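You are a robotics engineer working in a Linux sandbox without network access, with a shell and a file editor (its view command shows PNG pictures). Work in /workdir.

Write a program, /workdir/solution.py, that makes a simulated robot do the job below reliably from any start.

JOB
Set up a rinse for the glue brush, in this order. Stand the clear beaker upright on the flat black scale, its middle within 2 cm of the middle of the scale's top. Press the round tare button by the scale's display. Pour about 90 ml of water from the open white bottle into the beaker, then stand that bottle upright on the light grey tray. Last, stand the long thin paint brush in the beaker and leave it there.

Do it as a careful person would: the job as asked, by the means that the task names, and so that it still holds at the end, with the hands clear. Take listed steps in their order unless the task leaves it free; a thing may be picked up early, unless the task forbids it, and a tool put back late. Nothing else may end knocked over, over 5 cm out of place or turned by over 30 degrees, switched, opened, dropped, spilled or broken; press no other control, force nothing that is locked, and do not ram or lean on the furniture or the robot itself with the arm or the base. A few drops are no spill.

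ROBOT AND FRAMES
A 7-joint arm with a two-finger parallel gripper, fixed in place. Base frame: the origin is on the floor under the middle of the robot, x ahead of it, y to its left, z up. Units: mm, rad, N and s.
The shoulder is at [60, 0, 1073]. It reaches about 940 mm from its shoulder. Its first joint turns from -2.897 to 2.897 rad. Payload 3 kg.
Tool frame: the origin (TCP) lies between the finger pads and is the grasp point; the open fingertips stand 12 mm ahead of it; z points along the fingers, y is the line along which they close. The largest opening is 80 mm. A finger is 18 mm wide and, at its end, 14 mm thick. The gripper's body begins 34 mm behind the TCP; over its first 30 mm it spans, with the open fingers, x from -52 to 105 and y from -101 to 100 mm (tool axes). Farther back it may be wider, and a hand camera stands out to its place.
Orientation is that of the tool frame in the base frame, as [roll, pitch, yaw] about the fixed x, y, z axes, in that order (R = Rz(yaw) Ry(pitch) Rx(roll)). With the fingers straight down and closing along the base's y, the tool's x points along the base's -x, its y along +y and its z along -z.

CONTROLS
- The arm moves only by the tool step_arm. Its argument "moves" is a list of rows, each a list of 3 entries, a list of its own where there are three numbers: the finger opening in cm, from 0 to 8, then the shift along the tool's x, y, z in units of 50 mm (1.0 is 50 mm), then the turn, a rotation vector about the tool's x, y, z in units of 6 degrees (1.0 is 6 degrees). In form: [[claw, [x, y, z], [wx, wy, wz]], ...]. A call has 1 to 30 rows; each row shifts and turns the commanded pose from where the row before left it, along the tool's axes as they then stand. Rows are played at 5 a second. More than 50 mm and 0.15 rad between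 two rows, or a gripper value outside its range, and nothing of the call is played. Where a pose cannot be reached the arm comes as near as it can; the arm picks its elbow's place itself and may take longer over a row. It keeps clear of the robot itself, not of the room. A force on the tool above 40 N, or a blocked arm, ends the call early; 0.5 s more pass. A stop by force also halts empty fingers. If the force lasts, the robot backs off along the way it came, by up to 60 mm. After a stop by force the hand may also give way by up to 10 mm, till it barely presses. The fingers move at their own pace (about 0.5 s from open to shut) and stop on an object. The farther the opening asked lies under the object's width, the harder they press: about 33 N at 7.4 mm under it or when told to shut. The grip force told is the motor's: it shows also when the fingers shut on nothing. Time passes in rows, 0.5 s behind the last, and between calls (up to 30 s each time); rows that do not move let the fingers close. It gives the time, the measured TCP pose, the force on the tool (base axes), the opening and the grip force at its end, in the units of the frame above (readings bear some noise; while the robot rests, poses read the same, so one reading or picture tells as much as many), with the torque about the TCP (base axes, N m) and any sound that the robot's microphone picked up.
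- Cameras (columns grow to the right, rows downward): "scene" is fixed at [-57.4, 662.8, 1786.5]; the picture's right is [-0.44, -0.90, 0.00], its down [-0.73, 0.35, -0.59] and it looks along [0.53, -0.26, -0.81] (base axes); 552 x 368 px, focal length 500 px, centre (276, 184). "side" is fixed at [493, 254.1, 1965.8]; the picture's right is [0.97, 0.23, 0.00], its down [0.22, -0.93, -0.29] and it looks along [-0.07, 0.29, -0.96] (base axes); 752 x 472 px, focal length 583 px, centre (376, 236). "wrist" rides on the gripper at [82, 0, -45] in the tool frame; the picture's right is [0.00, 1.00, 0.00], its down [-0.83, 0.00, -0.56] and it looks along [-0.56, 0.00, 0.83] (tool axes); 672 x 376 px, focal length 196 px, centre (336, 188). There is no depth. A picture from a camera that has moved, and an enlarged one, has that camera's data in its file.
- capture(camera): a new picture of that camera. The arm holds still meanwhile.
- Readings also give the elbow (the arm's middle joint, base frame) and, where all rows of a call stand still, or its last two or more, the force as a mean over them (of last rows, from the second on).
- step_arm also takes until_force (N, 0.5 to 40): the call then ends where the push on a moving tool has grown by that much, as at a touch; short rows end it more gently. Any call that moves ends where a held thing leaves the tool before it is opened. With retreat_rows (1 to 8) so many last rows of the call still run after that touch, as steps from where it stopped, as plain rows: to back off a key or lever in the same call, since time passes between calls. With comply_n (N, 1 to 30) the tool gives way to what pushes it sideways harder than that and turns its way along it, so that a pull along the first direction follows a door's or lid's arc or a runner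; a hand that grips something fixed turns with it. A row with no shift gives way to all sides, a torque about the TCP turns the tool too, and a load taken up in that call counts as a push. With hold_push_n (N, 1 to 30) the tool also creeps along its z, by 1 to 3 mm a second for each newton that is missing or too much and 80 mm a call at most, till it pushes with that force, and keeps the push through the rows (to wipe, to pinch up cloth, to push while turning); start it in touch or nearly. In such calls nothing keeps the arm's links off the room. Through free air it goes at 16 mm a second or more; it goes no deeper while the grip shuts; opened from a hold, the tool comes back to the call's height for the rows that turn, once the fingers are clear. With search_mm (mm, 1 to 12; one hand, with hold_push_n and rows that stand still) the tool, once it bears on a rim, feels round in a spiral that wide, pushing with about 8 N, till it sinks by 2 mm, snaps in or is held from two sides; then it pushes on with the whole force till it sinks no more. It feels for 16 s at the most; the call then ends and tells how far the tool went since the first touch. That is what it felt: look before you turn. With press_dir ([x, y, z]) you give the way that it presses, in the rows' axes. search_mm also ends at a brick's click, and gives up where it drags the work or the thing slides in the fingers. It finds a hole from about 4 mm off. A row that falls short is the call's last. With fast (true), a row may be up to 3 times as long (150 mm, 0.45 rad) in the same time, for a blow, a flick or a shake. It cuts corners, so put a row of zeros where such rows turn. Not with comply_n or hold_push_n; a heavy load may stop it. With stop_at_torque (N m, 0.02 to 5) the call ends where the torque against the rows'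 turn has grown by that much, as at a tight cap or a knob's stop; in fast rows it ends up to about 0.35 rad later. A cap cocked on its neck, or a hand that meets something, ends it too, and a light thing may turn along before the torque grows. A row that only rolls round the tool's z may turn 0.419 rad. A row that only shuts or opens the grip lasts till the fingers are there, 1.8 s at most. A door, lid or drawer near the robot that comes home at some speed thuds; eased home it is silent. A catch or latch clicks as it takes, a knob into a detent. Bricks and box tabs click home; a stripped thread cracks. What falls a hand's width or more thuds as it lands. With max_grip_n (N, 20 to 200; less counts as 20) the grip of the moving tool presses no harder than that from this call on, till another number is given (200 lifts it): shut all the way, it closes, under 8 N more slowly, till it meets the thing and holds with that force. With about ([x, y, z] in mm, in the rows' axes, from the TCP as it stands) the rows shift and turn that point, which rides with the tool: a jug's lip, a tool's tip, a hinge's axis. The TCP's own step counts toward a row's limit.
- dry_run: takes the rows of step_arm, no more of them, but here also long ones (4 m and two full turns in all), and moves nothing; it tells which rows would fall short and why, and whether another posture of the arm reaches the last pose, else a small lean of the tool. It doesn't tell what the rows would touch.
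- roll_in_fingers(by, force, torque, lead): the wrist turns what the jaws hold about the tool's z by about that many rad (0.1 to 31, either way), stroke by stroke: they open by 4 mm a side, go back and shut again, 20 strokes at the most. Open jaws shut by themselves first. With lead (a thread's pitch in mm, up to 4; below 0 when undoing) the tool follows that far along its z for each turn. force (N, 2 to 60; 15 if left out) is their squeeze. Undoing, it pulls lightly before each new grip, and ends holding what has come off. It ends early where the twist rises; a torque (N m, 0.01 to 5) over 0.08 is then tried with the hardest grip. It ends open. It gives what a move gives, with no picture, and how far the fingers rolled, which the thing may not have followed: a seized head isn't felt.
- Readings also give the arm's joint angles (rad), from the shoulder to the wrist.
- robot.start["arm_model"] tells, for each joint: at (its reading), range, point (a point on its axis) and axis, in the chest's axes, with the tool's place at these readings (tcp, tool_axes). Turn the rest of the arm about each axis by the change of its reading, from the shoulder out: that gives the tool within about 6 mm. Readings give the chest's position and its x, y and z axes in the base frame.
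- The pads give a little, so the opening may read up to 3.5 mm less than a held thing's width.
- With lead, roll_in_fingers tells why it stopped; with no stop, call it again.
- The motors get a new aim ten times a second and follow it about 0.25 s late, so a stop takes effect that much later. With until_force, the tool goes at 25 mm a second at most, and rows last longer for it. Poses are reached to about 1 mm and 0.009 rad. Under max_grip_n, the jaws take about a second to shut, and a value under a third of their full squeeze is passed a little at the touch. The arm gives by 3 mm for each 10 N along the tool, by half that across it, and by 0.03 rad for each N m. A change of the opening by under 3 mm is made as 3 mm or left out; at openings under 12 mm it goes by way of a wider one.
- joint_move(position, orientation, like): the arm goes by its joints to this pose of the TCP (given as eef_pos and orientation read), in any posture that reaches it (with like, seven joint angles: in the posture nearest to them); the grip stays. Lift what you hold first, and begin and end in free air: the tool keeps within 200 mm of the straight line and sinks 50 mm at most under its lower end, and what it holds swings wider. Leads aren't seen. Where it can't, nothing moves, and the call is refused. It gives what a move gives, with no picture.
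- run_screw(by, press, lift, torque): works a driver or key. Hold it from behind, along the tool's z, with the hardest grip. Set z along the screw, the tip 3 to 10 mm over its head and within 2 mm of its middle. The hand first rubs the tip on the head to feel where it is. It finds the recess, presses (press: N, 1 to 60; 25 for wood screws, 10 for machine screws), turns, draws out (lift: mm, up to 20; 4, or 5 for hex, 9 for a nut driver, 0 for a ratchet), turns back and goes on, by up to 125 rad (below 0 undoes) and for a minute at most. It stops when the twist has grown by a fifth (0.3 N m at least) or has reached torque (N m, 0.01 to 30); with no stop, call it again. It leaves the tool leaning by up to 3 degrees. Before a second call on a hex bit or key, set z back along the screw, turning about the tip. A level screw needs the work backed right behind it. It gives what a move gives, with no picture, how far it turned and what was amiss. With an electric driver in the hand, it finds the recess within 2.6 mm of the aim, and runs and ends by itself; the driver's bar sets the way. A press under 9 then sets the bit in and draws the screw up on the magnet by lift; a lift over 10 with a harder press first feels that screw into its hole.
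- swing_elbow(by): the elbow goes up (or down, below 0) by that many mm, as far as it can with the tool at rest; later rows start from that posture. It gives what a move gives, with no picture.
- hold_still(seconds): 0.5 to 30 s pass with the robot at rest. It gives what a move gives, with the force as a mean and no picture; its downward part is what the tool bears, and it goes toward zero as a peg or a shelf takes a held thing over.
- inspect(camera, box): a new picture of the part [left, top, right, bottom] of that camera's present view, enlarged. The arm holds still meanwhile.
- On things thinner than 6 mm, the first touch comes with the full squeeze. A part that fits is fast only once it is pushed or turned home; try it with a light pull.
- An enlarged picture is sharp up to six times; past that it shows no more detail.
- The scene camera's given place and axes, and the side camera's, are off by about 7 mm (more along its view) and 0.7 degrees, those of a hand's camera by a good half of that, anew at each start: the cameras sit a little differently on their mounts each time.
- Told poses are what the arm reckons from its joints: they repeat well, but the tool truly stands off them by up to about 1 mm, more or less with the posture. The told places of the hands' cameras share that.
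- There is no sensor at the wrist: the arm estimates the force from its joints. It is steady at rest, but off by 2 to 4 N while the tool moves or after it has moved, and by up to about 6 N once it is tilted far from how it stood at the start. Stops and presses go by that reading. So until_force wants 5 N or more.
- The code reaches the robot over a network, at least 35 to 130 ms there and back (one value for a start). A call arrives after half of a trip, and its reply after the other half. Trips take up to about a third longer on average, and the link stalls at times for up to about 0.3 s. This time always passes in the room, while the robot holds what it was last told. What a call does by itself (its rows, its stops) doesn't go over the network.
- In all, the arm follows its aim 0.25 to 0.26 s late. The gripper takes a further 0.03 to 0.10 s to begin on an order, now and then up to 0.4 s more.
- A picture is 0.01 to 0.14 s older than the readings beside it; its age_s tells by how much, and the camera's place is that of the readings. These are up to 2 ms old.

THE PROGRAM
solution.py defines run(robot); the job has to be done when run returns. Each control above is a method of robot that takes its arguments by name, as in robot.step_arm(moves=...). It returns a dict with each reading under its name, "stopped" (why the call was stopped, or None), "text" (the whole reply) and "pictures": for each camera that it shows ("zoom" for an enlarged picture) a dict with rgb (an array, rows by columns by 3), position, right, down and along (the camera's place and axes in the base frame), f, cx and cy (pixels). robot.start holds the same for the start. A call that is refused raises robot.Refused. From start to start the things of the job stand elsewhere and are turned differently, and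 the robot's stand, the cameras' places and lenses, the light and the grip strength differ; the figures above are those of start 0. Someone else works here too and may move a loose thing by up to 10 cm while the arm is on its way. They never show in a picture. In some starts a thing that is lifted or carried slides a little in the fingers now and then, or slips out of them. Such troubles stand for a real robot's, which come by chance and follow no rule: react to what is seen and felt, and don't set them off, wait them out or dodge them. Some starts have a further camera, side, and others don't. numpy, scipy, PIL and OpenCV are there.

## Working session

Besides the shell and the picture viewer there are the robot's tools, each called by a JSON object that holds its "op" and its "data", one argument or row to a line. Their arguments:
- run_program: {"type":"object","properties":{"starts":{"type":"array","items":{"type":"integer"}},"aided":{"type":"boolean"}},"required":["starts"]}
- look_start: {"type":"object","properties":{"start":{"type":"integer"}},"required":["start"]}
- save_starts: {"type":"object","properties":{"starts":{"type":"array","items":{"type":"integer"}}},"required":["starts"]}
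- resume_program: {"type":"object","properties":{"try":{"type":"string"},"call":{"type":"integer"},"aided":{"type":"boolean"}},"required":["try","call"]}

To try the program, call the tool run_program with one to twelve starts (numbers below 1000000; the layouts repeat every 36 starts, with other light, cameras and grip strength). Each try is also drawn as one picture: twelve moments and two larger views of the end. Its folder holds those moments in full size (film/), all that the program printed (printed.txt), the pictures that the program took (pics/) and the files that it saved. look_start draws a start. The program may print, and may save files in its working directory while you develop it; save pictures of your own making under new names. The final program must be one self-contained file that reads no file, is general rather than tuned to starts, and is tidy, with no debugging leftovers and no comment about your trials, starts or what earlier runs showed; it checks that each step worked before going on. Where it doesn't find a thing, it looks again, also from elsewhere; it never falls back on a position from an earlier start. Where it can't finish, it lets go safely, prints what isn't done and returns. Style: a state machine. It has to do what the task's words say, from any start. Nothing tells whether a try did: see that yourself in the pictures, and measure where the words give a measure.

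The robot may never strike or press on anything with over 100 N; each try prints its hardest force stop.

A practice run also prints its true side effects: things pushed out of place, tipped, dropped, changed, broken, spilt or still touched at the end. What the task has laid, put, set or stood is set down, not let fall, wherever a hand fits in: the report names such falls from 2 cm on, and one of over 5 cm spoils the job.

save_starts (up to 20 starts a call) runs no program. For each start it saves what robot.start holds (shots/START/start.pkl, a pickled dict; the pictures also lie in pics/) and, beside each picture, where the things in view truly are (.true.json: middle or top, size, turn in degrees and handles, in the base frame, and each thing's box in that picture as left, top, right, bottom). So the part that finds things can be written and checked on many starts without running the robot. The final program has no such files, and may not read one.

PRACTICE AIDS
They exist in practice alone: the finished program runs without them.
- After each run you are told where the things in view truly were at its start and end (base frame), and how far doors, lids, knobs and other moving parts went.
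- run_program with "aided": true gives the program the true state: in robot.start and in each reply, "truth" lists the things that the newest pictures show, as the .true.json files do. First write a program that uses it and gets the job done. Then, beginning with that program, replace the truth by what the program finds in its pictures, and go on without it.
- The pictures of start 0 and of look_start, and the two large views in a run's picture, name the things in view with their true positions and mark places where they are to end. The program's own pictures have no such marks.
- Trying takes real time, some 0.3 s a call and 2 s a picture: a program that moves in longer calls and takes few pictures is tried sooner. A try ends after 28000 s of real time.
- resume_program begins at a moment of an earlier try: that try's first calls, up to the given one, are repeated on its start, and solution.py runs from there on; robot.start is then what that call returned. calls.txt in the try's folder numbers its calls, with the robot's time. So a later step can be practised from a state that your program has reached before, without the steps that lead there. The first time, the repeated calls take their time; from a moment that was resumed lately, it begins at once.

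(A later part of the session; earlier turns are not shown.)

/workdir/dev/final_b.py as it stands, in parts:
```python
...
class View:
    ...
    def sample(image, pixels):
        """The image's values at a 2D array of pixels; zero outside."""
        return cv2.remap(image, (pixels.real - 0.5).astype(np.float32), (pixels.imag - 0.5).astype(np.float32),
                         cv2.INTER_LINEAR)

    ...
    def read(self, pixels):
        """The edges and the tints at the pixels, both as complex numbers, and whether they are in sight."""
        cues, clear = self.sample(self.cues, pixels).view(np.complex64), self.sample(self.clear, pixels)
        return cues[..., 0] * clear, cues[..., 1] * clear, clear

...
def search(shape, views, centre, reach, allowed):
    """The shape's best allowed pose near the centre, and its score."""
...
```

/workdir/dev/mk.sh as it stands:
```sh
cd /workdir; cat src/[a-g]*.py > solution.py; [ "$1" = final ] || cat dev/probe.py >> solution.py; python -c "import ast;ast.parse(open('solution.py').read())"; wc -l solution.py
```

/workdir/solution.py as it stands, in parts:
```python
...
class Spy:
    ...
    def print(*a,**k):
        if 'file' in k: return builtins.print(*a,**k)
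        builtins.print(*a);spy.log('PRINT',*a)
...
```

View /workdir/runs/037_start513063/film.png

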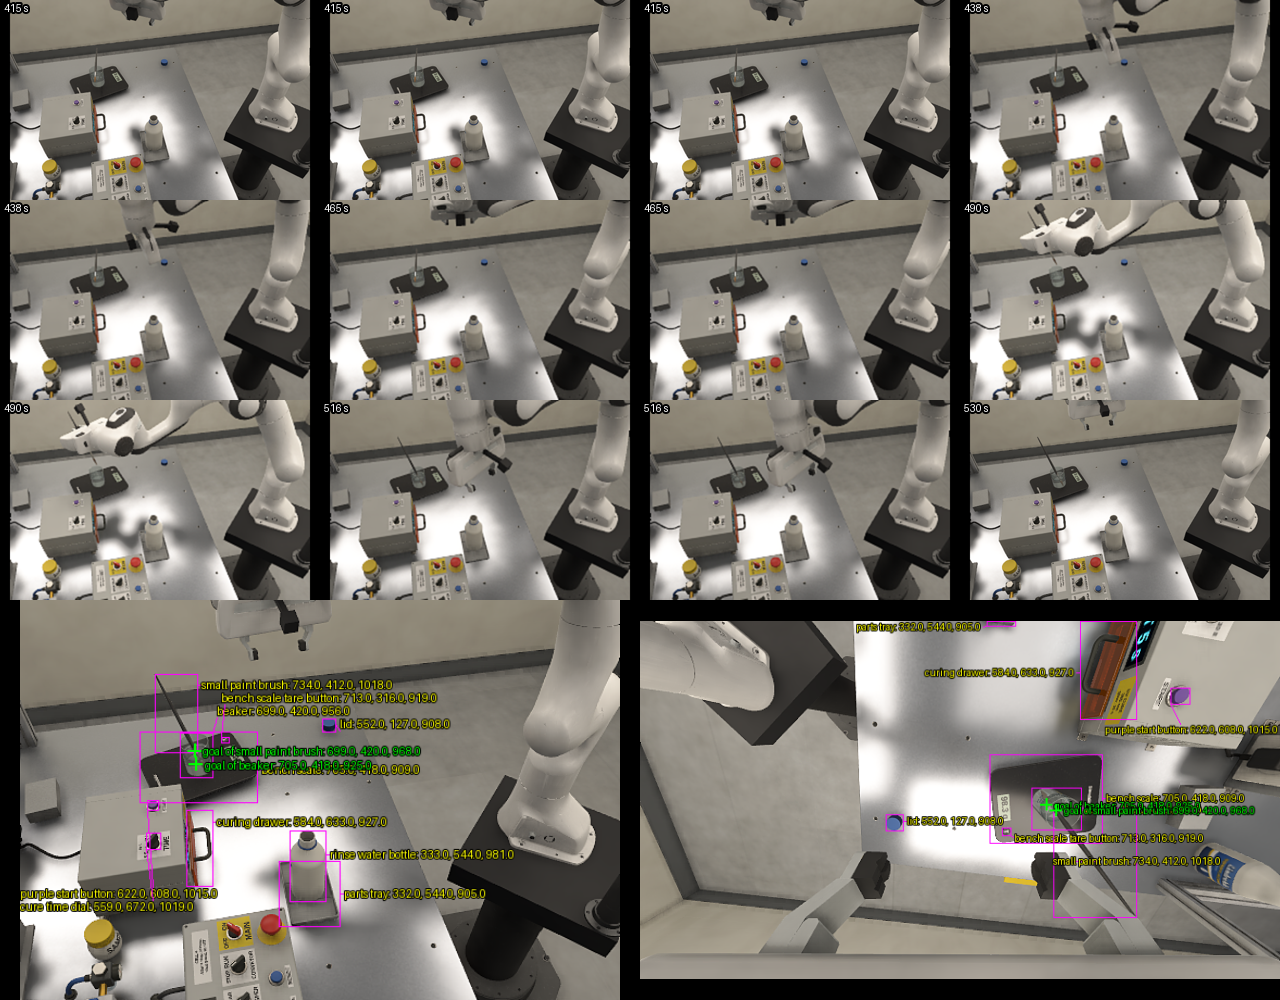

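```bash
cd /workdir; sh dev/mk.sh final; awk 'length>120' solution.py | wc -l; python -m pyflakes solution.py 2>&1 | head; python - <<'EOF'
import ast,re,collections
src=open('solution.py').read();t=ast.parse(src)
defs=set()
for n in ast.walk(t):
    if isinstance(n,(ast.FunctionDef,ast.ClassDef)): defs.add(n.name)
    if isinstance(n,ast.Name) and isinstance(n.ctx,ast.Store): defs.add(n.id)
    if isinstance(n,ast.Attribute) and isinstance(n.ctx,ast.Store): defs.add(n.attr)
    if isinstance(n,(ast.Import,ast.ImportFrom)):
        for a in n.names: defs.add((a.asname or a.name).split('.')[0])
for d in sorted(defs):
    if len(re.findall(r'\b'+d+r'\b',src))<2: print('unused',d)
print([l for l in src.splitlines() if re.search(r'truth|open\(|pickle|trial|start \d|debug|TODO',l)])
import random
r=random.SystemRandom()
lay=[27]+r.sample([k for k in range(36) if k!=27],35)
print([r.randrange(100,27000)*36+k for k in lay])
EOF
cp solution.py dev/final_c.py; rm -rf dev/src_c; cp -r src dev/src_c; diff dev/final_b.py dev/final_c.py | grep -c '^[<>]'
```

```text
1760 solution.py
0
python3.13: No module named pyflakes
unused __getitem__
unused __len__
[]
[132831, 407205, 751756, 767752, 291227, 758660, 587054, 646811, 753709, 85879, 569832, 589025, 565917, 713787, 668538, 169977, 938803, 83786, 855474, 202162, 910261, 310541, 762037, 764540, 854651, 534374, 440200, 463926, 940750, 502891, 263861, 291908, 98110, 200496, 759351, 291564]
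70
```

{"op": "run_program", "data": {
  "starts": [132831,407205,751756,767752,291227,758660,587054,646811,753709,85879,569832,589025],
  "aided": false
}}

```text
start 132831: the program ran to its end; ended at 361 s after 318 calls; force stops 0; side effects: none; picture: runs/038_start132831/film.png
truly, at the start (base frame, mm): beaker middle [356.0, 365.0, 938.0], turned -34.0 degrees; bench scale middle [705.0, 418.0, 909.0], turned -28.0 degrees; bench scale tare button middle [713.0, 316.0, 919.0], slid to -0.0 (shut 0.0, open 2.0); rinse water bottle middle [478.0, 424.0, 974.0], turned 41.0 degrees; parts tray middle [332.0, 544.0, 905.0], turned -45.0 degrees; small paint brush middle [173.0, 524.0, 905.0], turned 169.0 degrees; red emergency stop button middle [320.0, 667.0, 965.0], slid to 0.0 (shut 0.0, open 6.0); main switch middle [369.0, 701.0, 954.0], turned to 90.0 degrees (shut 0.0, open 90.0); cure time dial middle [559.0, 672.0, 1019.0], turned to 0.0 degrees (shut 0.0, open 110.0); purple start button middle [622.0, 608.0, 1015.0], slid to -0.0 (shut 0.0, open 3.0); blue reset button middle [267.0, 727.0, 950.0], slid to -0.0 (shut 0.0, open 3.0); conveyor switch middle [327.0, 744.0, 954.0], turned to 0.0 degrees (shut 0.0, open 70.0)
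truly, at the end (base frame, mm): beaker middle [704.0, 418.0, 956.0], turned -84.0 degrees; bench scale middle [705.0, 418.0, 909.0], turned -28.0 degrees; bench scale tare button middle [713.0, 316.0, 919.0], slid to -0.0 (shut 0.0, open 2.0); rinse water bottle middle [330.0, 543.0, 981.0], turned 83.0 degrees; parts tray middle [332.0, 544.0, 905.0], turned -45.0 degrees; small paint brush middle [740.0, 415.0, 1018.0], turned 175.0 degrees; lid middle [552.0, 127.0, 908.0], turned -45.0 degrees; purple start button middle [622.0, 608.0, 1015.0], slid to -0.0 (shut 0.0, open 3.0); cure time dial middle [559.0, 672.0, 1019.0], turned to 0.0 degrees (shut 0.0, open 110.0); curing drawer middle [584.0, 633.0, 927.0], slid to 0.0 (shut 0.0, open 115.0)
truly, parts that move: bench scale tare button slides from 0 (shut) to 2 (open) mm: -0 at the start, -0 to 2 on the way, -0 at the end; red emergency stop button slides from 0 (shut) to 6 (open) mm: 0 at the start, 0 to 0 on the way, 0 at the end; main switch turns from 0 (shut) to 90 (open) degrees: 90 at the start, 90 to 90 on the way, 90 at the end; cure time dial turns from 0 (shut) to 110 (open) degrees: 0 at the start, 0 to 0 on the way, 0 at the end; purple start button slides from 0 (shut) to 3 (open) mm: -0 at the start, -0 to -0 on the way, -0 at the end; blue reset button slides from 0 (shut) to 3 (open) mm: -0 at the start, -0 to -0 on the way, -0 at the end; conveyor switch turns from 0 (shut) to 70 (open) degrees: 0 at the start, 0 to 0 on the way, 0 at the end; curing drawer slides from 0 (shut) to 115 (open) mm: 0 at the start, 0 to 0 on the way, 0 at the end
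poured 91.7 g
all done

start 407205: the program ran to its end; ended at 481 s after 403 calls; force stops 0; side effects: none; picture: runs/038_start407205/film.png
truly, at the start (base frame, mm): beaker middle [483.0, 402.0, 938.0], turned -112.0 degrees; bench scale middle [722.0, 402.0, 909.0], turned -53.0 degrees; bench scale tare button middle [686.0, 307.0, 919.0], slid to -0.0 (shut 0.0, open 2.0); rinse water bottle middle [489.0, 207.0, 974.0], turned -146.0 degrees; parts tray middle [341.0, 522.0, 905.0], turned -155.0 degrees; small paint brush middle [110.0, 601.0, 905.0], turned 180.0 degrees; lid middle [552.0, 127.0, 908.0], turned -45.0 degrees
truly, at the end (base frame, mm): beaker middle [716.0, 404.0, 956.0], turned -73.0 degrees; bench scale middle [722.0, 402.0, 909.0], turned -53.0 degrees; bench scale tare button middle [686.0, 307.0, 919.0], slid to -0.0 (shut 0.0, open 2.0); rinse water bottle middle [342.0, 521.0, 981.0], turned -130.0 degrees; parts tray middle [341.0, 522.0, 905.0], turned -155.0 degrees; small paint brush middle [872.0, 311.0, 903.0], turned 177.0 degrees; lid middle [552.0, 127.0, 908.0], turned -45.0 degrees; purple start button middle [622.0, 608.0, 1015.0], slid to -0.0 (shut 0.0, open 3.0); cure time dial middle [559.0, 672.0, 1019.0], turned to 0.0 degrees (shut 0.0, open 110.0); curing drawer middle [584.0, 633.0, 927.0], slid to 0.0 (shut 0.0, open 115.0)
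truly, parts that move: bench scale tare button slides from 0 (shut) to 2 (open) mm: -0 at the start, -0 to 1.4 on the way, -0 at the end; purple start button slides from 0 (shut) to 3 (open) mm: -0 at the start, -0 to -0 on the way, -0 at the end; cure time dial turns from 0 (shut) to 110 (open) degrees: 0 at the start, 0 to 0 on the way, 0 at the end; red emergency stop button slides from 0 (shut) to 6 (open) mm: 0 at the start, 0 to 0 on the way, 0 at the end; main switch turns from 0 (shut) to 90 (open) degrees: 90 at the start, 90 to 90 on the way, 90 at the end; curing drawer slides from 0 (shut) to 115 (open) mm: 0 at the start, 0 to 0 on the way, 0 at the end; conveyor switch turns from 0 (shut) to 70 (open) degrees: 0 at the start, 0 to 0 on the way, 0 at the end; blue reset button slides from 0 (shut) to 3 (open) mm: -0 at the start, -0 to -0 on the way, -0 at the end
take_beaker: the beaker isn't where it was
poured 90.5 g
take_brush: there is no free spot
take_brush: there is no free spot
take_brush: there is no free spot
take_brush: there is no free spot
take_brush: there is no free spot
take_brush: there is no free spot
take_brush: there is no free spot
not done: the brush in the beaker

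start 751756: the program ran to its end; ended at 299 s after 296 calls; force stops 0; side effects: none; picture: runs/038_start751756/film.png
truly, at the start (base frame, mm): beaker middle [582.0, 453.0, 938.0], turned -14.0 degrees; bench scale middle [702.0, 291.0, 909.0], turned -62.0 degrees; bench scale tare button middle [653.0, 201.0, 919.0], slid to -0.0 (shut 0.0, open 2.0); rinse water bottle middle [433.0, 252.0, 974.0], turned -142.0 degrees; parts tray middle [185.0, 484.0, 905.0], turned 95.0 degrees; small paint brush middle [71.0, 644.0, 905.0], turned 0.0 degrees
truly, at the end (base frame, mm): beaker middle [705.0, 287.0, 956.0], turned -44.0 degrees; bench scale middle [702.0, 291.0, 909.0], turned -62.0 degrees; bench scale tare button middle [653.0, 201.0, 919.0], slid to -0.0 (shut 0.0, open 2.0); rinse water bottle middle [183.0, 484.0, 981.0], turned -92.0 degrees; parts tray middle [185.0, 484.0, 905.0], turned 95.0 degrees; small paint brush middle [687.0, 317.0, 1018.0], turned -61.0 degrees; lid middle [552.0, 127.0, 908.0], turned -45.0 degrees; purple start button middle [622.0, 608.0, 1015.0], slid to -0.0 (shut 0.0, open 3.0)
truly, parts that move: bench scale tare button slides from 0 (shut) to 2 (open) mm: -0 at the start, -0 to 1.4 on the way, -0 at the end; purple start button slides from 0 (shut) to 3 (open) mm: -0 at the start, -0 to -0 on the way, -0 at the end; cure time dial turns from 0 (shut) to 110 (open) degrees: 0 at the start, 0 to 0 on the way, 0 at the end; curing drawer slides from 0 (shut) to 115 (open) mm: 0 at the start, 0 to 0 on the way, 0 at the end; red emergency stop button slides from 0 (shut) to 6 (open) mm: 0 at the start, 0 to 0 on the way, 0 at the end; main switch turns from 0 (shut) to 90 (open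) degrees: 90 at the start, 90 to 90 on the way, 90 at the end; blue reset button slides from 0 (shut) to 3 (open) mm: -0 at the start, -0 to -0 on the way, -0 at the end; conveyor switch turns from 0 (shut) to 70 (open) degrees: 0 at the start, 0 to 0 on the way, 0 at the end
poured 89.6 g
all done

start 767752: the program ran to its end; ended at 342 s after 319 calls; force stops 0; side effects: none; picture: runs/038_start767752/film.png
truly, at the start (base frame, mm): beaker middle [441.0, 468.0, 938.0], turned 1.0 degrees; bench scale middle [672.0, 371.0, 909.0], turned -4.0 degrees; bench scale tare button middle [721.0, 281.0, 919.0], slid to -0.0 (shut 0.0, open 2.0); rinse water bottle middle [350.0, 343.0, 974.0], turned 13.0 degrees; parts tray middle [166.0, 612.0, 905.0], turned -61.0 degrees; small paint brush middle [268.0, 484.0, 905.0], turned -165.0 degrees; lid middle [552.0, 127.0, 908.0], turned -45.0 degrees; purple start button middle [622.0, 608.0, 1015.0], slid to -0.0 (shut 0.0, open 3.0)
truly, at the end (base frame, mm): beaker middle [671.0, 372.0, 956.0], turned -9.0 degrees; bench scale middle [672.0, 371.0, 909.0], turned -3.0 degrees; bench scale tare button middle [721.0, 281.0, 919.0], slid to -0.0 (shut 0.0, open 2.0); rinse water bottle middle [168.0, 611.0, 981.0], turned -102.0 degrees; parts tray middle [166.0, 612.0, 905.0], turned -61.0 degrees; small paint brush middle [694.0, 344.0, 1018.0], turned 129.0 degrees; lid middle [552.0, 127.0, 908.0], turned -45.0 degrees; purple start button middle [622.0, 608.0, 1015.0], slid to -0.0 (shut 0.0, open 3.0); cure time dial middle [559.0, 672.0, 1019.0], turned to 0.0 degrees (shut 0.0, open 110.0); curing drawer middle [584.0, 633.0, 927.0], slid to 0.0 (shut 0.0, open 115.0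)
truly, parts that move: bench scale tare button slides from 0 (shut) to 2 (open) mm: -0 at the start, -0 to 1.4 on the way, -0 at the end; purple start button slides from 0 (shut) to 3 (open) mm: -0 at the start, -0 to -0 on the way, -0 at the end; cure time dial turns from 0 (shut) to 110 (open) degrees: 0 at the start, 0 to 0 on the way, 0 at the end; red emergency stop button slides from 0 (shut) to 6 (open) mm: 0 at the start, 0 to 0 on the way, 0 at the end; curing drawer slides from 0 (shut) to 115 (open) mm: 0 at the start, 0 to 0 on the way, 0 at the end; main switch turns from 0 (shut) to 90 (open) degrees: 90 at the start, 90 to 90 on the way, 90 at the end; conveyor switch turns from 0 (shut) to 70 (open) degrees: 0 at the start, 0 to 0 on the way, 0 at the end; blue reset button slides from 0 (shut) to 3 (open) mm: -0 at the start, -0 to -0 on the way, -0 at the end
poured 91.3 g
take_brush: the brush isn't where it was
all done

start 291227: the program ran to its end; ended at 366 s after 332 calls; force stops 0; side effects: none; picture: runs/038_start291227/film.png
truly, at the start (base frame, mm): beaker middle [441.0, 581.0, 938.0], turned -71.0 degrees; bench scale middle [764.0, 255.0, 909.0], turned -50.0 degrees; bench scale tare button middle [734.0, 157.0, 919.0], slid to -0.0 (shut 0.0, open 2.0); rinse water bottle middle [426.0, 263.0, 974.0], turned 44.0 degrees; parts tray middle [238.0, 658.0, 905.0], turned 15.0 degrees; small paint brush middle [339.0, 469.0, 905.0], turned -43.0 degrees
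truly, at the end (base frame, mm): beaker middle [766.0, 255.0, 956.0], turned -141.0 degrees; bench scale middle [764.0, 255.0, 909.0], turned -50.0 degrees; bench scale tare button middle [734.0, 157.0, 919.0], slid to -0.0 (shut 0.0, open 2.0); rinse water bottle middle [237.0, 657.0, 981.0], turned 51.0 degrees; parts tray middle [238.0, 658.0, 905.0], turned 15.0 degrees; small paint brush middle [751.0, 288.0, 1018.0], turned -70.0 degrees; lid middle [622.0, 127.0, 908.0], turned -45.0 degrees
truly, parts that move: bench scale tare button slides from 0 (shut) to 2 (open) mm: -0 at the start, -0 to 2 on the way, -0 at the end; purple start button slides from 0 (shut) to 3 (open) mm: -0 at the start, -0 to -0 on the way, -0 at the end; cure time dial turns from 0 (shut) to 110 (open) degrees: 0 at the start, 0 to 0 on the way, 0 at the end; red emergency stop button slides from 0 (shut) to 6 (open) mm: 0 at the start, 0 to 0 on the way, 0 at the end; main switch turns from 0 (shut) to 90 (open) degrees: 90 at the start, 90 to 90 on the way, 90 at the end; curing drawer slides from 0 (shut) to 115 (open) mm: 0 at the start, 0 to 0 on the way, 0 at the end; conveyor switch turns from 0 (shut) to 70 (open) degrees: 0 at the start, 0 to 0 on the way, 0 at the end; blue reset button slides from 0 (shut) to 3 (open) mm: -0 at the start, -0 to -0 on the way, -0 at the end
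pour: the bottle has slipped
poured 91.7 g
all done

start 758660: the program ran to its end; ended at 345 s after 309 calls; force stops 0; side effects: none; picture: runs/038_start758660/film.png
truly, at the start (base frame, mm): beaker middle [520.0, 507.0, 938.0], turned -138.0 degrees; bench scale middle [770.0, 306.0, 909.0], turned -57.0 degrees; bench scale tare button middle [728.0, 213.0, 919.0], slid to -0.0 (shut 0.0, open 2.0); rinse water bottle middle [521.0, 134.0, 974.0], turned -124.0 degrees; parts tray middle [236.0, 593.0, 905.0], turned 24.0 degrees; small paint brush middle [354.0, 466.0, 905.0], turned -134.0 degrees; red emergency stop button middle [356.0, 631.0, 965.0], slid to 0.0 (shut 0.0, open 6.0)
truly, at the end (base frame, mm): beaker middle [770.0, 304.0, 956.0], turned -159.0 degrees; bench scale middle [770.0, 306.0, 909.0], turned -57.0 degrees; bench scale tare button middle [728.0, 213.0, 919.0], slid to -0.0 (shut 0.0, open 2.0); rinse water bottle middle [238.0, 592.0, 981.0], turned -84.0 degrees; parts tray middle [236.0, 593.0, 905.0], turned 24.0 degrees; small paint brush middle [801.0, 285.0, 1018.0], turned 148.0 degrees; lid middle [587.0, 92.0, 908.0], turned -45.0 degrees; purple start button middle [658.0, 573.0, 1015.0], slid to -0.0 (shut 0.0, open 3.0); cure time dial middle [594.0, 636.0, 1019.0], turned to 0.0 degrees (shut 0.0, open 110.0)
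truly, parts that move: bench scale tare button slides from 0 (shut) to 2 (open) mm: -0 at the start, -0 to 1.4 on the way, -0 at the end; red emergency stop button slides from 0 (shut) to 6 (open) mm: 0 at the start, 0 to 0 on the way, 0 at the end; purple start button slides from 0 (shut) to 3 (open) mm: -0 at the start, -0 to -0 on the way, -0 at the end; cure time dial turns from 0 (shut) to 110 (open) degrees: 0 at the start, 0 to 0 on the way, 0 at the end; curing drawer slides from 0 (shut) to 115 (open) mm: 0 at the start, 0 to 0 on the way, 0 at the end; main switch turns from 0 (shut) to 90 (open) degrees: 90 at the start, 90 to 90 on the way, 90 at the end; conveyor switch turns from 0 (shut) to 70 (open) degrees: 0 at the start, 0 to 0 on the way, 0 at the end; blue reset button slides from 0 (shut) to 3 (open) mm: -0 at the start, -0 to -0 on the way, -0 at the end
poured 92.4 g
all done

start 587054: the program ran to its end; ended at 300 s after 278 calls; force stops 0; side effects: none; picture: runs/038_start587054/film.png
truly, at the start (base frame, mm): beaker middle [456.0, 465.0, 938.0], turned -37.0 degrees; bench scale middle [663.0, 409.0, 909.0], turned -63.0 degrees; bench scale tare button middle [612.0, 321.0, 919.0], slid to -0.0 (shut 0.0, open 2.0); rinse water bottle middle [396.0, 219.0, 974.0], turned 86.0 degrees; parts tray middle [241.0, 642.0, 905.0], turned 133.0 degrees; small paint brush middle [202.0, 438.0, 905.0], turned -52.0 degrees
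truly, at the end (base frame, mm): beaker middle [663.0, 409.0, 956.0], turned -77.0 degrees; bench scale middle [663.0, 409.0, 909.0], turned -62.0 degrees; bench scale tare button middle [612.0, 321.0, 919.0], slid to -0.0 (shut 0.0, open 2.0); rinse water bottle middle [239.0, 641.0, 981.0], turned 162.0 degrees; parts tray middle [241.0, 642.0, 905.0], turned 133.0 degrees; small paint brush middle [645.0, 440.0, 1018.0], turned -60.0 degrees; purple start button middle [622.0, 608.0, 1015.0], slid to -0.0 (shut 0.0, open 3.0); lid middle [552.0, 127.0, 908.0], turned -45.0 degrees; cure time dial middle [559.0, 672.0, 1019.0], turned to 0.0 degrees (shut 0.0, open 110.0); curing drawer middle [584.0, 633.0, 927.0], slid to 0.0 (shut 0.0, open 115.0)
truly, parts that move: bench scale tare button slides from 0 (shut) to 2 (open) mm: -0 at the start, -0 to 1.5 on the way, -0 at the end; purple start button slides from 0 (shut) to 3 (open) mm: -0 at the start, -0 to -0 on the way, -0 at the end; cure time dial turns from 0 (shut) to 110 (open) degrees: 0 at the start, 0 to 0 on the way, 0 at the end; curing drawer slides from 0 (shut) to 115 (open) mm: 0 at the start, 0 to 0 on the way, 0 at the end; red emergency stop button slides from 0 (shut) to 6 (open) mm: 0 at the start, 0 to 0 on the way, 0 at the end; main switch turns from 0 (shut) to 90 (open) degrees: 90 at the start, 90 to 90 on the way, 90 at the end; conveyor switch turns from 0 (shut) to 70 (open) degrees: 0 at the start, 0 to 0 on the way, 0 at the end; blue reset button slides from 0 (shut) to 3 (open) mm: -0 at the start, -0 to -0 on the way, -0 at the end
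poured 91.4 g
all done

start 646811: the program ran to its end; ended at 420 s after 387 calls; force stops 0; side effects: none; picture: runs/038_start646811/film.png
truly, at the start (base frame, mm): beaker middle [414.0, 560.0, 938.0], turned -146.0 degrees; bench scale middle [677.0, 244.0, 909.0], turned -27.0 degrees; bench scale tare button middle [687.0, 142.0, 919.0], slid to -0.0 (shut 0.0, open 2.0); rinse water bottle middle [374.0, 349.0, 974.0], turned -80.0 degrees; parts tray middle [124.0, 486.0, 905.0], turned 99.0 degrees; small paint brush middle [240.0, 514.0, 905.0], turned 133.0 degrees; red emergency stop button middle [285.0, 631.0, 965.0], slid to 0.0 (shut 0.0, open 6.0); main switch middle [334.0, 666.0, 954.0], turned to 90.0 degrees (shut 0.0, open 90.0); cure time dial middle [523.0, 636.0, 1019.0], turned to 0.0 degrees (shut 0.0, open 110.0); blue reset button middle [232.0, 692.0, 950.0], slid to -0.0 (shut 0.0, open 3.0); conveyor switch middle [291.0, 709.0, 954.0], turned to 0.0 degrees (shut 0.0, open 70.0); purple start button middle [587.0, 573.0, 1015.0], slid to -0.0 (shut 0.0, open 3.0); black camera button middle [197.0, 727.0, 950.0], slid to -0.0 (shut 0.0, open 3.0); transfer switch middle [249.0, 751.0, 954.0], turned to 0.0 degrees (shut 0.0, open 70.0); lid middle [443.0, 711.0, 945.0], turned -46.0 degrees; curing drawer middle [548.0, 598.0, 927.0], slid to 0.0 (shut 0.0, open 115.0)
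truly, at the end (base frame, mm): beaker middle [677.0, 242.0, 956.0], turned 152.0 degrees; bench scale middle [677.0, 244.0, 909.0], turned -27.0 degrees; bench scale tare button middle [687.0, 142.0, 919.0], slid to -0.0 (shut 0.0, open 2.0); rinse water bottle middle [124.0, 486.0, 981.0], turned -6.0 degrees; parts tray middle [124.0, 486.0, 905.0], turned 99.0 degrees; small paint brush middle [704.0, 219.0, 1018.0], turned 140.0 degrees; lid middle [516.0, 92.0, 908.0], turned -45.0 degrees; purple start button middle [587.0, 573.0, 1015.0], slid to -0.0 (shut 0.0, open 3.0)
truly, parts that move: bench scale tare button slides from 0 (shut) to 2 (open) mm: -0 at the start, -0 to 1.5 on the way, -0 at the end; red emergency stop button slides from 0 (shut) to 6 (open) mm: 0 at the start, 0 to 0 on the way, 0 at the end; main switch turns from 0 (shut) to 90 (open) degrees: 90 at the start, 90 to 90 on the way, 90 at the end; cure time dial turns from 0 (shut) to 110 (open) degrees: 0 at the start, 0 to 0 on the way, 0 at the end; blue reset button slides from 0 (shut) to 3 (open) mm: -0 at the start, -0 to -0 on the way, -0 at the end; conveyor switch turns from 0 (shut) to 70 (open) degrees: 0 at the start, 0 to 0 on the way, 0 at the end; purple start button slides from 0 (shut) to 3 (open) mm: -0 at the start, -0 to -0 on the way, -0 at the end; black camera button slides from 0 (shut) to 3 (open) mm: -0 at the start, -0 to -0 on the way, -0 at the end
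take_beaker: the beaker isn't where it was
pour: the bottle has swivelled in the fingers
poured 91.6 g
all done

start 753709: the program ran to its end; ended at 308 s after 293 calls; force stops 0; side effects: none; picture: runs/038_start753709/film.png
truly, at the start (base frame, mm): beaker middle [567.0, 567.0, 938.0], turned 40.0 degrees; bench scale middle [749.0, 264.0, 909.0], turned -3.0 degrees; bench scale tare button middle [800.0, 175.0, 919.0], slid to -0.0 (shut 0.0, open 2.0); rinse water bottle middle [384.0, 486.0, 974.0], turned -27.0 degrees; parts tray middle [308.0, 593.0, 905.0], turned 95.0 degrees; small paint brush middle [126.0, 629.0, 905.0], turned -145.0 degrees; lid middle [622.0, 127.0, 908.0], turned -45.0 degrees
truly, at the end (base frame, mm): beaker middle [747.0, 264.0, 956.0], turned 0.0 degrees; bench scale middle [749.0, 264.0, 909.0], turned -3.0 degrees; bench scale tare button middle [800.0, 175.0, 919.0], slid to -0.0 (shut 0.0, open 2.0); rinse water bottle middle [307.0, 592.0, 981.0], turned -7.0 degrees; parts tray middle [308.0, 593.0, 905.0], turned 95.0 degrees; small paint brush middle [734.0, 297.0, 1018.0], turned -72.0 degrees; lid middle [622.0, 127.0, 908.0], turned -45.0 degrees
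truly, parts that move: bench scale tare button slides from 0 (shut) to 2 (open) mm: -0 at the start, -0 to 1.5 on the way, -0 at the end; purple start button slides from 0 (shut) to 3 (open) mm: -0 at the start, -0 to -0 on the way, -0 at the end; cure time dial turns from 0 (shut) to 110 (open) degrees: 0 at the start, 0 to 0 on the way, 0 at the end; red emergency stop button slides from 0 (shut) to 6 (open) mm: 0 at the start, 0 to 0 on the way, 0 at the end; main switch turns from 0 (shut) to 90 (open) degrees: 90 at the start, 90 to 90 on the way, 90 at the end; curing drawer slides from 0 (shut) to 115 (open) mm: -0 at the start, -0 to -0 on the way, -0 at the end; blue reset button slides from 0 (shut) to 3 (open) mm: -0 at the start, -0 to -0 on the way, -0 at the end; conveyor switch turns from 0 (shut) to 70 (open) degrees: 0 at the start, 0 to 0 on the way, 0 at the end
poured 90.7 g
all done

start 85879: the program ran to its end; ended at 404 s after 336 calls; force stops 0; side effects: none; picture: runs/038_start85879/film.png
truly, at the start (base frame, mm): beaker middle [464.0, 503.0, 938.0], turned 22.0 degrees; bench scale middle [662.0, 317.0, 909.0], turned -32.0 degrees; bench scale tare button middle [663.0, 215.0, 919.0], slid to -0.0 (shut 0.0, open 2.0); rinse water bottle middle [364.0, 190.0, 974.0], turned 3.0 degrees; parts tray middle [215.0, 537.0, 905.0], turned 83.0 degrees; small paint brush middle [247.0, 370.0, 905.0], turned -160.0 degrees; lid middle [516.0, 92.0, 908.0], turned -45.0 degrees
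truly, at the end (base frame, mm): beaker middle [656.0, 318.0, 956.0], turned -113.0 degrees; bench scale middle [662.0, 317.0, 909.0], turned -32.0 degrees; bench scale tare button middle [663.0, 215.0, 919.0], slid to -0.0 (shut 0.0, open 2.0); rinse water bottle middle [217.0, 536.0, 981.0], turned 99.0 degrees; parts tray middle [215.0, 537.0, 905.0], turned 83.0 degrees; small paint brush middle [673.0, 287.0, 1018.0], turned 119.0 degrees; lid middle [516.0, 92.0, 908.0], turned -45.0 degrees; purple start button middle [587.0, 573.0, 1015.0], slid to -0.0 (shut 0.0, open 3.0); cure time dial middle [523.0, 636.0, 1019.0], turned to 0.0 degrees (shut 0.0, open 110.0); curing drawer middle [548.0, 598.0, 927.0], slid to 0.0 (shut 0.0, open 115.0)
truly, parts that move: bench scale tare button slides from 0 (shut) to 2 (open) mm: -0 at the start, -0 to 1.6 on the way, -0 at the end; purple start button slides from 0 (shut) to 3 (open) mm: -0 at the start, -0 to -0 on the way, -0 at the end; cure time dial turns from 0 (shut) to 110 (open) degrees: 0 at the start, 0 to 0 on the way, 0 at the end; curing drawer slides from 0 (shut) to 115 (open) mm: 0 at the start, 0 to 0 on the way, 0 at the end; red emergency stop button slides from 0 (shut) to 6 (open) mm: 0 at the start, 0 to 0 on the way, 0 at the end; main switch turns from 0 (shut) to 90 (open) degrees: 90 at the start, 90 to 90 on the way, 90 at the end; conveyor switch turns from 0 (shut) to 70 (open) degrees: 0 at the start, 0 to 0 on the way, 0 at the end; blue reset button slides from 0 (shut) to 3 (open) mm: -0 at the start, -0 to -0 on the way, -0 at the end
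place_beaker: the arm stopped short (stopped in row 3: the held thing left the tool; the commanded pose is now the measured one)
poured 89.6 g
all done

start 569832: the program ran to its end; ended at 324 s after 296 calls; force stops 0; side effects: none; picture: runs/038_start569832/film.png
truly, at the start (base frame, mm): beaker middle [414.0, 406.0, 938.0], turned 112.0 degrees; bench scale middle [615.0, 366.0, 909.0], turned -61.0 degrees; bench scale tare button middle [567.0, 276.0, 919.0], slid to -0.0 (shut 0.0, open 2.0); rinse water bottle middle [321.0, 474.0, 974.0], turned 54.0 degrees; parts tray middle [228.0, 625.0, 905.0], turned 161.0 degrees; small paint brush middle [13.0, 663.0, 905.0], turned 127.0 degrees; lid middle [516.0, 163.0, 908.0], turned -45.0 degrees
truly, at the end (base frame, mm): beaker middle [616.0, 366.0, 956.0], turned 121.0 degrees; bench scale middle [615.0, 366.0, 909.0], turned -61.0 degrees; bench scale tare button middle [567.0, 276.0, 919.0], slid to -0.0 (shut 0.0, open 2.0); rinse water bottle middle [227.0, 627.0, 981.0], turned 63.0 degrees; parts tray middle [228.0, 625.0, 905.0], turned 161.0 degrees; small paint brush middle [628.0, 333.0, 1018.0], turned 110.0 degrees; lid middle [516.0, 163.0, 908.0], turned -45.0 degrees; purple start button middle [587.0, 643.0, 1015.0], slid to -0.0 (shut 0.0, open 3.0); cure time dial middle [523.0, 707.0, 1019.0], turned to 0.0 degrees (shut 0.0, open 110.0); curing drawer middle [548.0, 668.0, 927.0], slid to 0.0 (shut 0.0, open 115.0)
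truly, parts that move: bench scale tare button slides from 0 (shut) to 2 (open) mm: -0 at the start, -0 to 1.4 on the way, -0 at the end; purple start button slides from 0 (shut) to 3 (open) mm: -0 at the start, -0 to -0 on the way, -0 at the end; cure time dial turns from 0 (shut) to 110 (open) degrees: 0 at the start, 0 to 0 on the way, 0 at the end; red emergency stop button slides from 0 (shut) to 6 (open) mm: 0 at the start, 0 to 0 on the way, 0 at the end; curing drawer slides from 0 (shut) to 115 (open) mm: 0 at the start, 0 to 0 on the way, 0 at the end; main switch turns from 0 (shut) to 90 (open) degrees: 90 at the start, 90 to 90 on the way, 90 at the end; conveyor switch turns from 0 (shut) to 70 (open) degrees: 0 at the start, 0 to 0 on the way, 0 at the end; blue reset button slides from 0 (shut) to 3 (open) mm: -0 at the start, -0 to -0 on the way, -0 at the end
poured 91.8 g
all done

start 589025: the program ran to its end; ended at 545 s after 560 calls; force stops 0; side effects: none; picture: runs/038_start589025/film.png
truly, at the start (base frame, mm): beaker middle [384.0, 322.0, 938.0], turned -144.0 degrees; bench scale middle [650.0, 333.0, 909.0], turned 4.0 degrees; bench scale tare button middle [710.0, 251.0, 919.0], slid to -0.0 (shut 0.0, open 2.0); rinse water bottle middle [445.0, 218.0, 974.0], turned -158.0 degrees; parts tray middle [228.0, 564.0, 905.0], turned -116.0 degrees; small paint brush middle [283.0, 433.0, 905.0], turned -149.0 degrees; lid middle [516.0, 163.0, 908.0], turned -45.0 degrees
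truly, at the end (base frame, mm): beaker middle [652.0, 332.0, 956.0], turned 150.0 degrees; bench scale middle [650.0, 333.0, 909.0], turned 4.0 degrees; bench scale tare button middle [710.0, 251.0, 919.0], slid to -0.0 (shut 0.0, open 2.0); rinse water bottle middle [228.0, 563.0, 981.0], turned 71.0 degrees; parts tray middle [228.0, 564.0, 905.0], turned -116.0 degrees; small paint brush middle [639.0, 365.0, 1018.0], turned -71.0 degrees; lid middle [516.0, 163.0, 908.0], turned -45.0 degrees; purple start button middle [587.0, 643.0, 1015.0], slid to -0.0 (shut 0.0, open 3.0)
truly, parts that move: bench scale tare button slides from 0 (shut) to 2 (open) mm: -0 at the start, -0 to 1.5 on the way, -0 at the end; purple start button slides from 0 (shut) to 3 (open) mm: -0 at the start, -0 to -0 on the way, -0 at the end; cure time dial turns from 0 (shut) to 110 (open) degrees: 0 at the start, 0 to 0 on the way, 0 at the end; red emergency stop button slides from 0 (shut) to 6 (open) mm: 0 at the start, 0 to 0 on the way, 0 at the end; curing drawer slides from 0 (shut) to 115 (open) mm: 0 at the start, 0 to 0 on the way, 0 at the end; main switch turns from 0 (shut) to 90 (open) degrees: 90 at the start, 90 to 90 on the way, 90 at the end; conveyor switch turns from 0 (shut) to 70 (open) degrees: 0 at the start, 0 to 0 on the way, 0 at the end; blue reset button slides from 0 (shut) to 3 (open) mm: -0 at the start, -0 to -0 on the way, -0 at the end
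take_beaker: the beaker isn't where it was
pour: the scale isn't where it was
pour: the scale isn't where it was
poured 90.6 g
all done
```

View /workdir/runs/038_start407205/film.png

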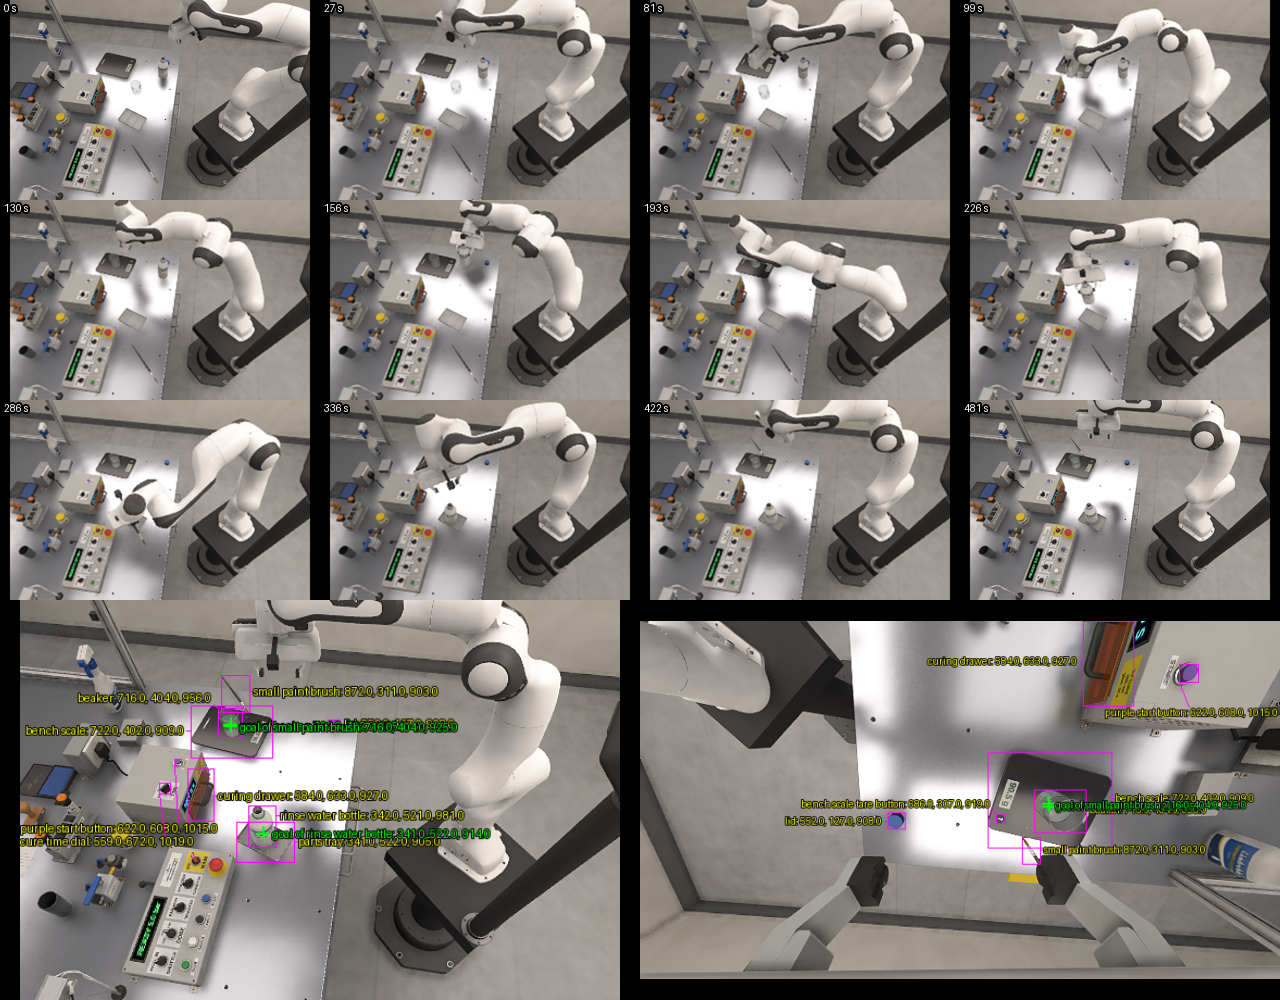

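```bash
cd /workdir; cat runs/038_start407205/printed.txt; ls runs/038_start407205 runs/038_start407205/film; ls runs/038_start407205/pics | wc -l; ls runs/038_start407205/pics | tail -120 | grep png | tr '\n' ' '; sed -n 235,345p runs/038_start407205/calls.txt | tr '\n' ';'
```

```text
take_beaker: the beaker isn't where it was
poured 90.5 g
take_brush: there is no free spot
take_brush: there is no free spot
take_brush: there is no free spot
take_brush: there is no free spot
take_brush: there is no free spot
take_brush: there is no free spot
take_brush: there is no free spot
not done: the brush in the beaker
runs/038_start407205:
calls.txt
film
film.png
pics
printed.txt
solution.py

runs/038_start407205/film:
00_0s.png
01_27s.png
02_81s.png
03_99s.png
04_130s.png
05_156s.png
06_193s.png
07_226s.png
08_286s.png
09_336s.png
10_422s.png
11_481s.png
338
272_wrist.png 275_wrist.png 277_wrist.png 279_wrist.png 281_wrist.png 283_wrist.png 285_wrist.png 287_wrist.png 289_wrist.png 291_wrist.png 293_wrist.png 295_wrist.png 298_wrist.png 300_wrist.png 302_wrist.png 304_wrist.png 306_wrist.png 308_wrist.png 310_wrist.png 312_wrist.png 314_wrist.png 316_wrist.png 318_wrist.png 327_wrist.png 330_wrist.png 334_wrist.png 337_wrist.png 340_wrist.png 343_wrist.png 347_wrist.png 349_wrist.png 351_wrist.png 353_wrist.png 356_wrist.png 358_wrist.png 363_wrist.png 367_wrist.png 370_wrist.png 373_wrist.png 377_wrist.png 380_wrist.png 383_wrist.png 386_wrist.png 389_wrist.png 392_wrist.png 396_wrist.png 399_wrist.png 402_wrist.png 405_wrist.png 408_wrist.png 411_wrist.png 415_wrist.png 418_wrist.png 421_wrist.png 424_wrist.png 427_wrist.png 430_wrist.png 434_wrist.png 437_wrist.png 440_wrist.png 235 277.4 s capture;236 278.8 s step_arm;237 278.9 s capture;238 280.2 s step_arm;239 280.3 s capture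;240 281.3 s step_arm;241 281.3 s capture;242 282.7 s step_arm;243 282.8 s capture;244 284.2 s step_arm;245 284.3 s capture;246 285.6 s step_arm;247 285.7 s capture;248 287.2 s step_arm;249 287.3 s capture;250 288.6 s step_arm;251 288.7 s capture;252 290.1 s step_arm;253 290.2 s capture;254 291.5 s step_arm;255 291.6 s capture;256 293.0 s step_arm;257 293.1 s capture;258 294.4 s step_arm;259 294.5 s capture;260 296.1 s step_arm;261 296.1 s capture;262 297.7 s step_arm;263 297.8 s capture;264 299.1 s step_arm;265 299.2 s capture;266 300.6 s step_arm;267 300.7 s capture;268 302.2 s step_arm;269 302.5 s capture;270 303.9 s step_arm;271 303.9 s capture;272 305.2 s step_arm;273 305.3 s capture;274 306.7 s step_arm;275 306.8 s capture;276 308.0 s step_arm;277 308.1 s capture;278 309.3 s step_arm;279 309.4 s capture;280 310.6 s step_arm;281 310.7 s capture;282 312.1 s step_arm;283 312.2 s capture;284 313.0 s step_arm;285 313.1 s capture;286 314.3 s step_arm;287 314.4 s capture;288 315.4 s step_arm;289 315.4 s capture;290 319.1 s step_arm;291 320.8 s step_arm;292 322.0 s step_arm;293 323.9 s step_arm;294 326.2 s step_arm;295 329.2 s joint_move;296 330.4 s step_arm;297 330.5 s capture;298 332.9 s joint_move;299 333.9 s step_arm;300 334.0 s capture;301 336.3 s joint_move;302 337.3 s step_arm;303 337.4 s capture;304 342.0 s joint_move;305 343.0 s step_arm;306 343.1 s capture;307 345.4 s joint_move;308 346.4 s step_arm;309 346.5 s capture;310 348.8 s joint_move;311 349.8 s step_arm;312 349.9 s capture;313 356.6 s joint_move;314 357.7 s step_arm;315 357.8 s capture;316 359.6 s step_arm;317 359.6 s capture;318 363.0 s step_arm;319 363.1 s capture;320 366.2 s step_arm;321 366.2 s capture;322 367.8 s step_arm;323 369.1 s step_arm;324 369.1 s capture;325 370.1 s step_arm;326 370.2 s capture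;327 375.2 s step_arm;328 376.4 s step_arm;329 378.2 s step_arm;330 378.3 s capture;331 380.1 s step_arm;332 383.9 s joint_move;333 384.9 s step_arm;334 385.0 s capture;335 387.3 s joint_move;336 388.3 s step_arm;337 388.4 s capture;338 390.7 s joint_move;339 391.7 s step_arm;340 391.8 s capture;341 397.0 s joint_move;342 398.0 s step_arm;343 398.1 s capture;344 400.4 s joint_move;345 401.4 s step_arm;
```

```bash
cd /workdir; python - <<'EOF'
from PIL import Image, ImageDraw
import json
d='runs/038_start407205/pics/'
import glob
fs=sorted(glob.glob(d+'*_wrist.png'))
ns=[int(f.split('/')[-1][:3]) for f in fs]
print(ns[-90:])
def sheet(L,out,cols=3):
    W,H=672,376;rows=(len(L)+cols-1)//cols
    S=Image.new('RGB',(W*cols,H*rows))
    for i,n in enumerate(L):
        im=Image.open(d+f'{n:03d}_wrist.png').convert('RGB');ImageDraw.Draw(im).text((5,5),str(n),fill=(255,0,0));S.paste(im,((i%cols)*W,(i//cols)*H))
    S.save(out)
L=[n for n in ns if 250<=n<=330]
print(L)
sheet(L[::3][:12],'dev/out.png')
sheet([n for n in ns if 306<=n<=363][:18:1][2:14],'dev/out2.png')
EOF
```

```text
[193, 201, 203, 206, 208, 210, 212, 214, 216, 218, 220, 223, 225, 227, 229, 231, 236, 240, 243, 247, 250, 252, 255, 257, 260, 262, 264, 266, 268, 270, 272, 275, 277, 279, 281, 283, 285, 287, 289, 291, 293, 295, 298, 300, 302, 304, 306, 308, 310, 312, 314, 316, 318, 327, 330, 334, 337, 340, 343, 347, 349, 351, 353, 356, 358, 363, 367, 370, 373, 377, 380, 383, 386, 389, 392, 396, 399, 402, 405, 408, 411, 415, 418, 421, 424, 427, 430, 434, 437, 440]
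[250, 252, 255, 257, 260, 262, 264, 266, 268, 270, 272, 275, 277, 279, 281, 283, 285, 287, 289, 291, 293, 295, 298, 300, 302, 304, 306, 308, 310, 312, 314, 316, 318, 327, 330]
```

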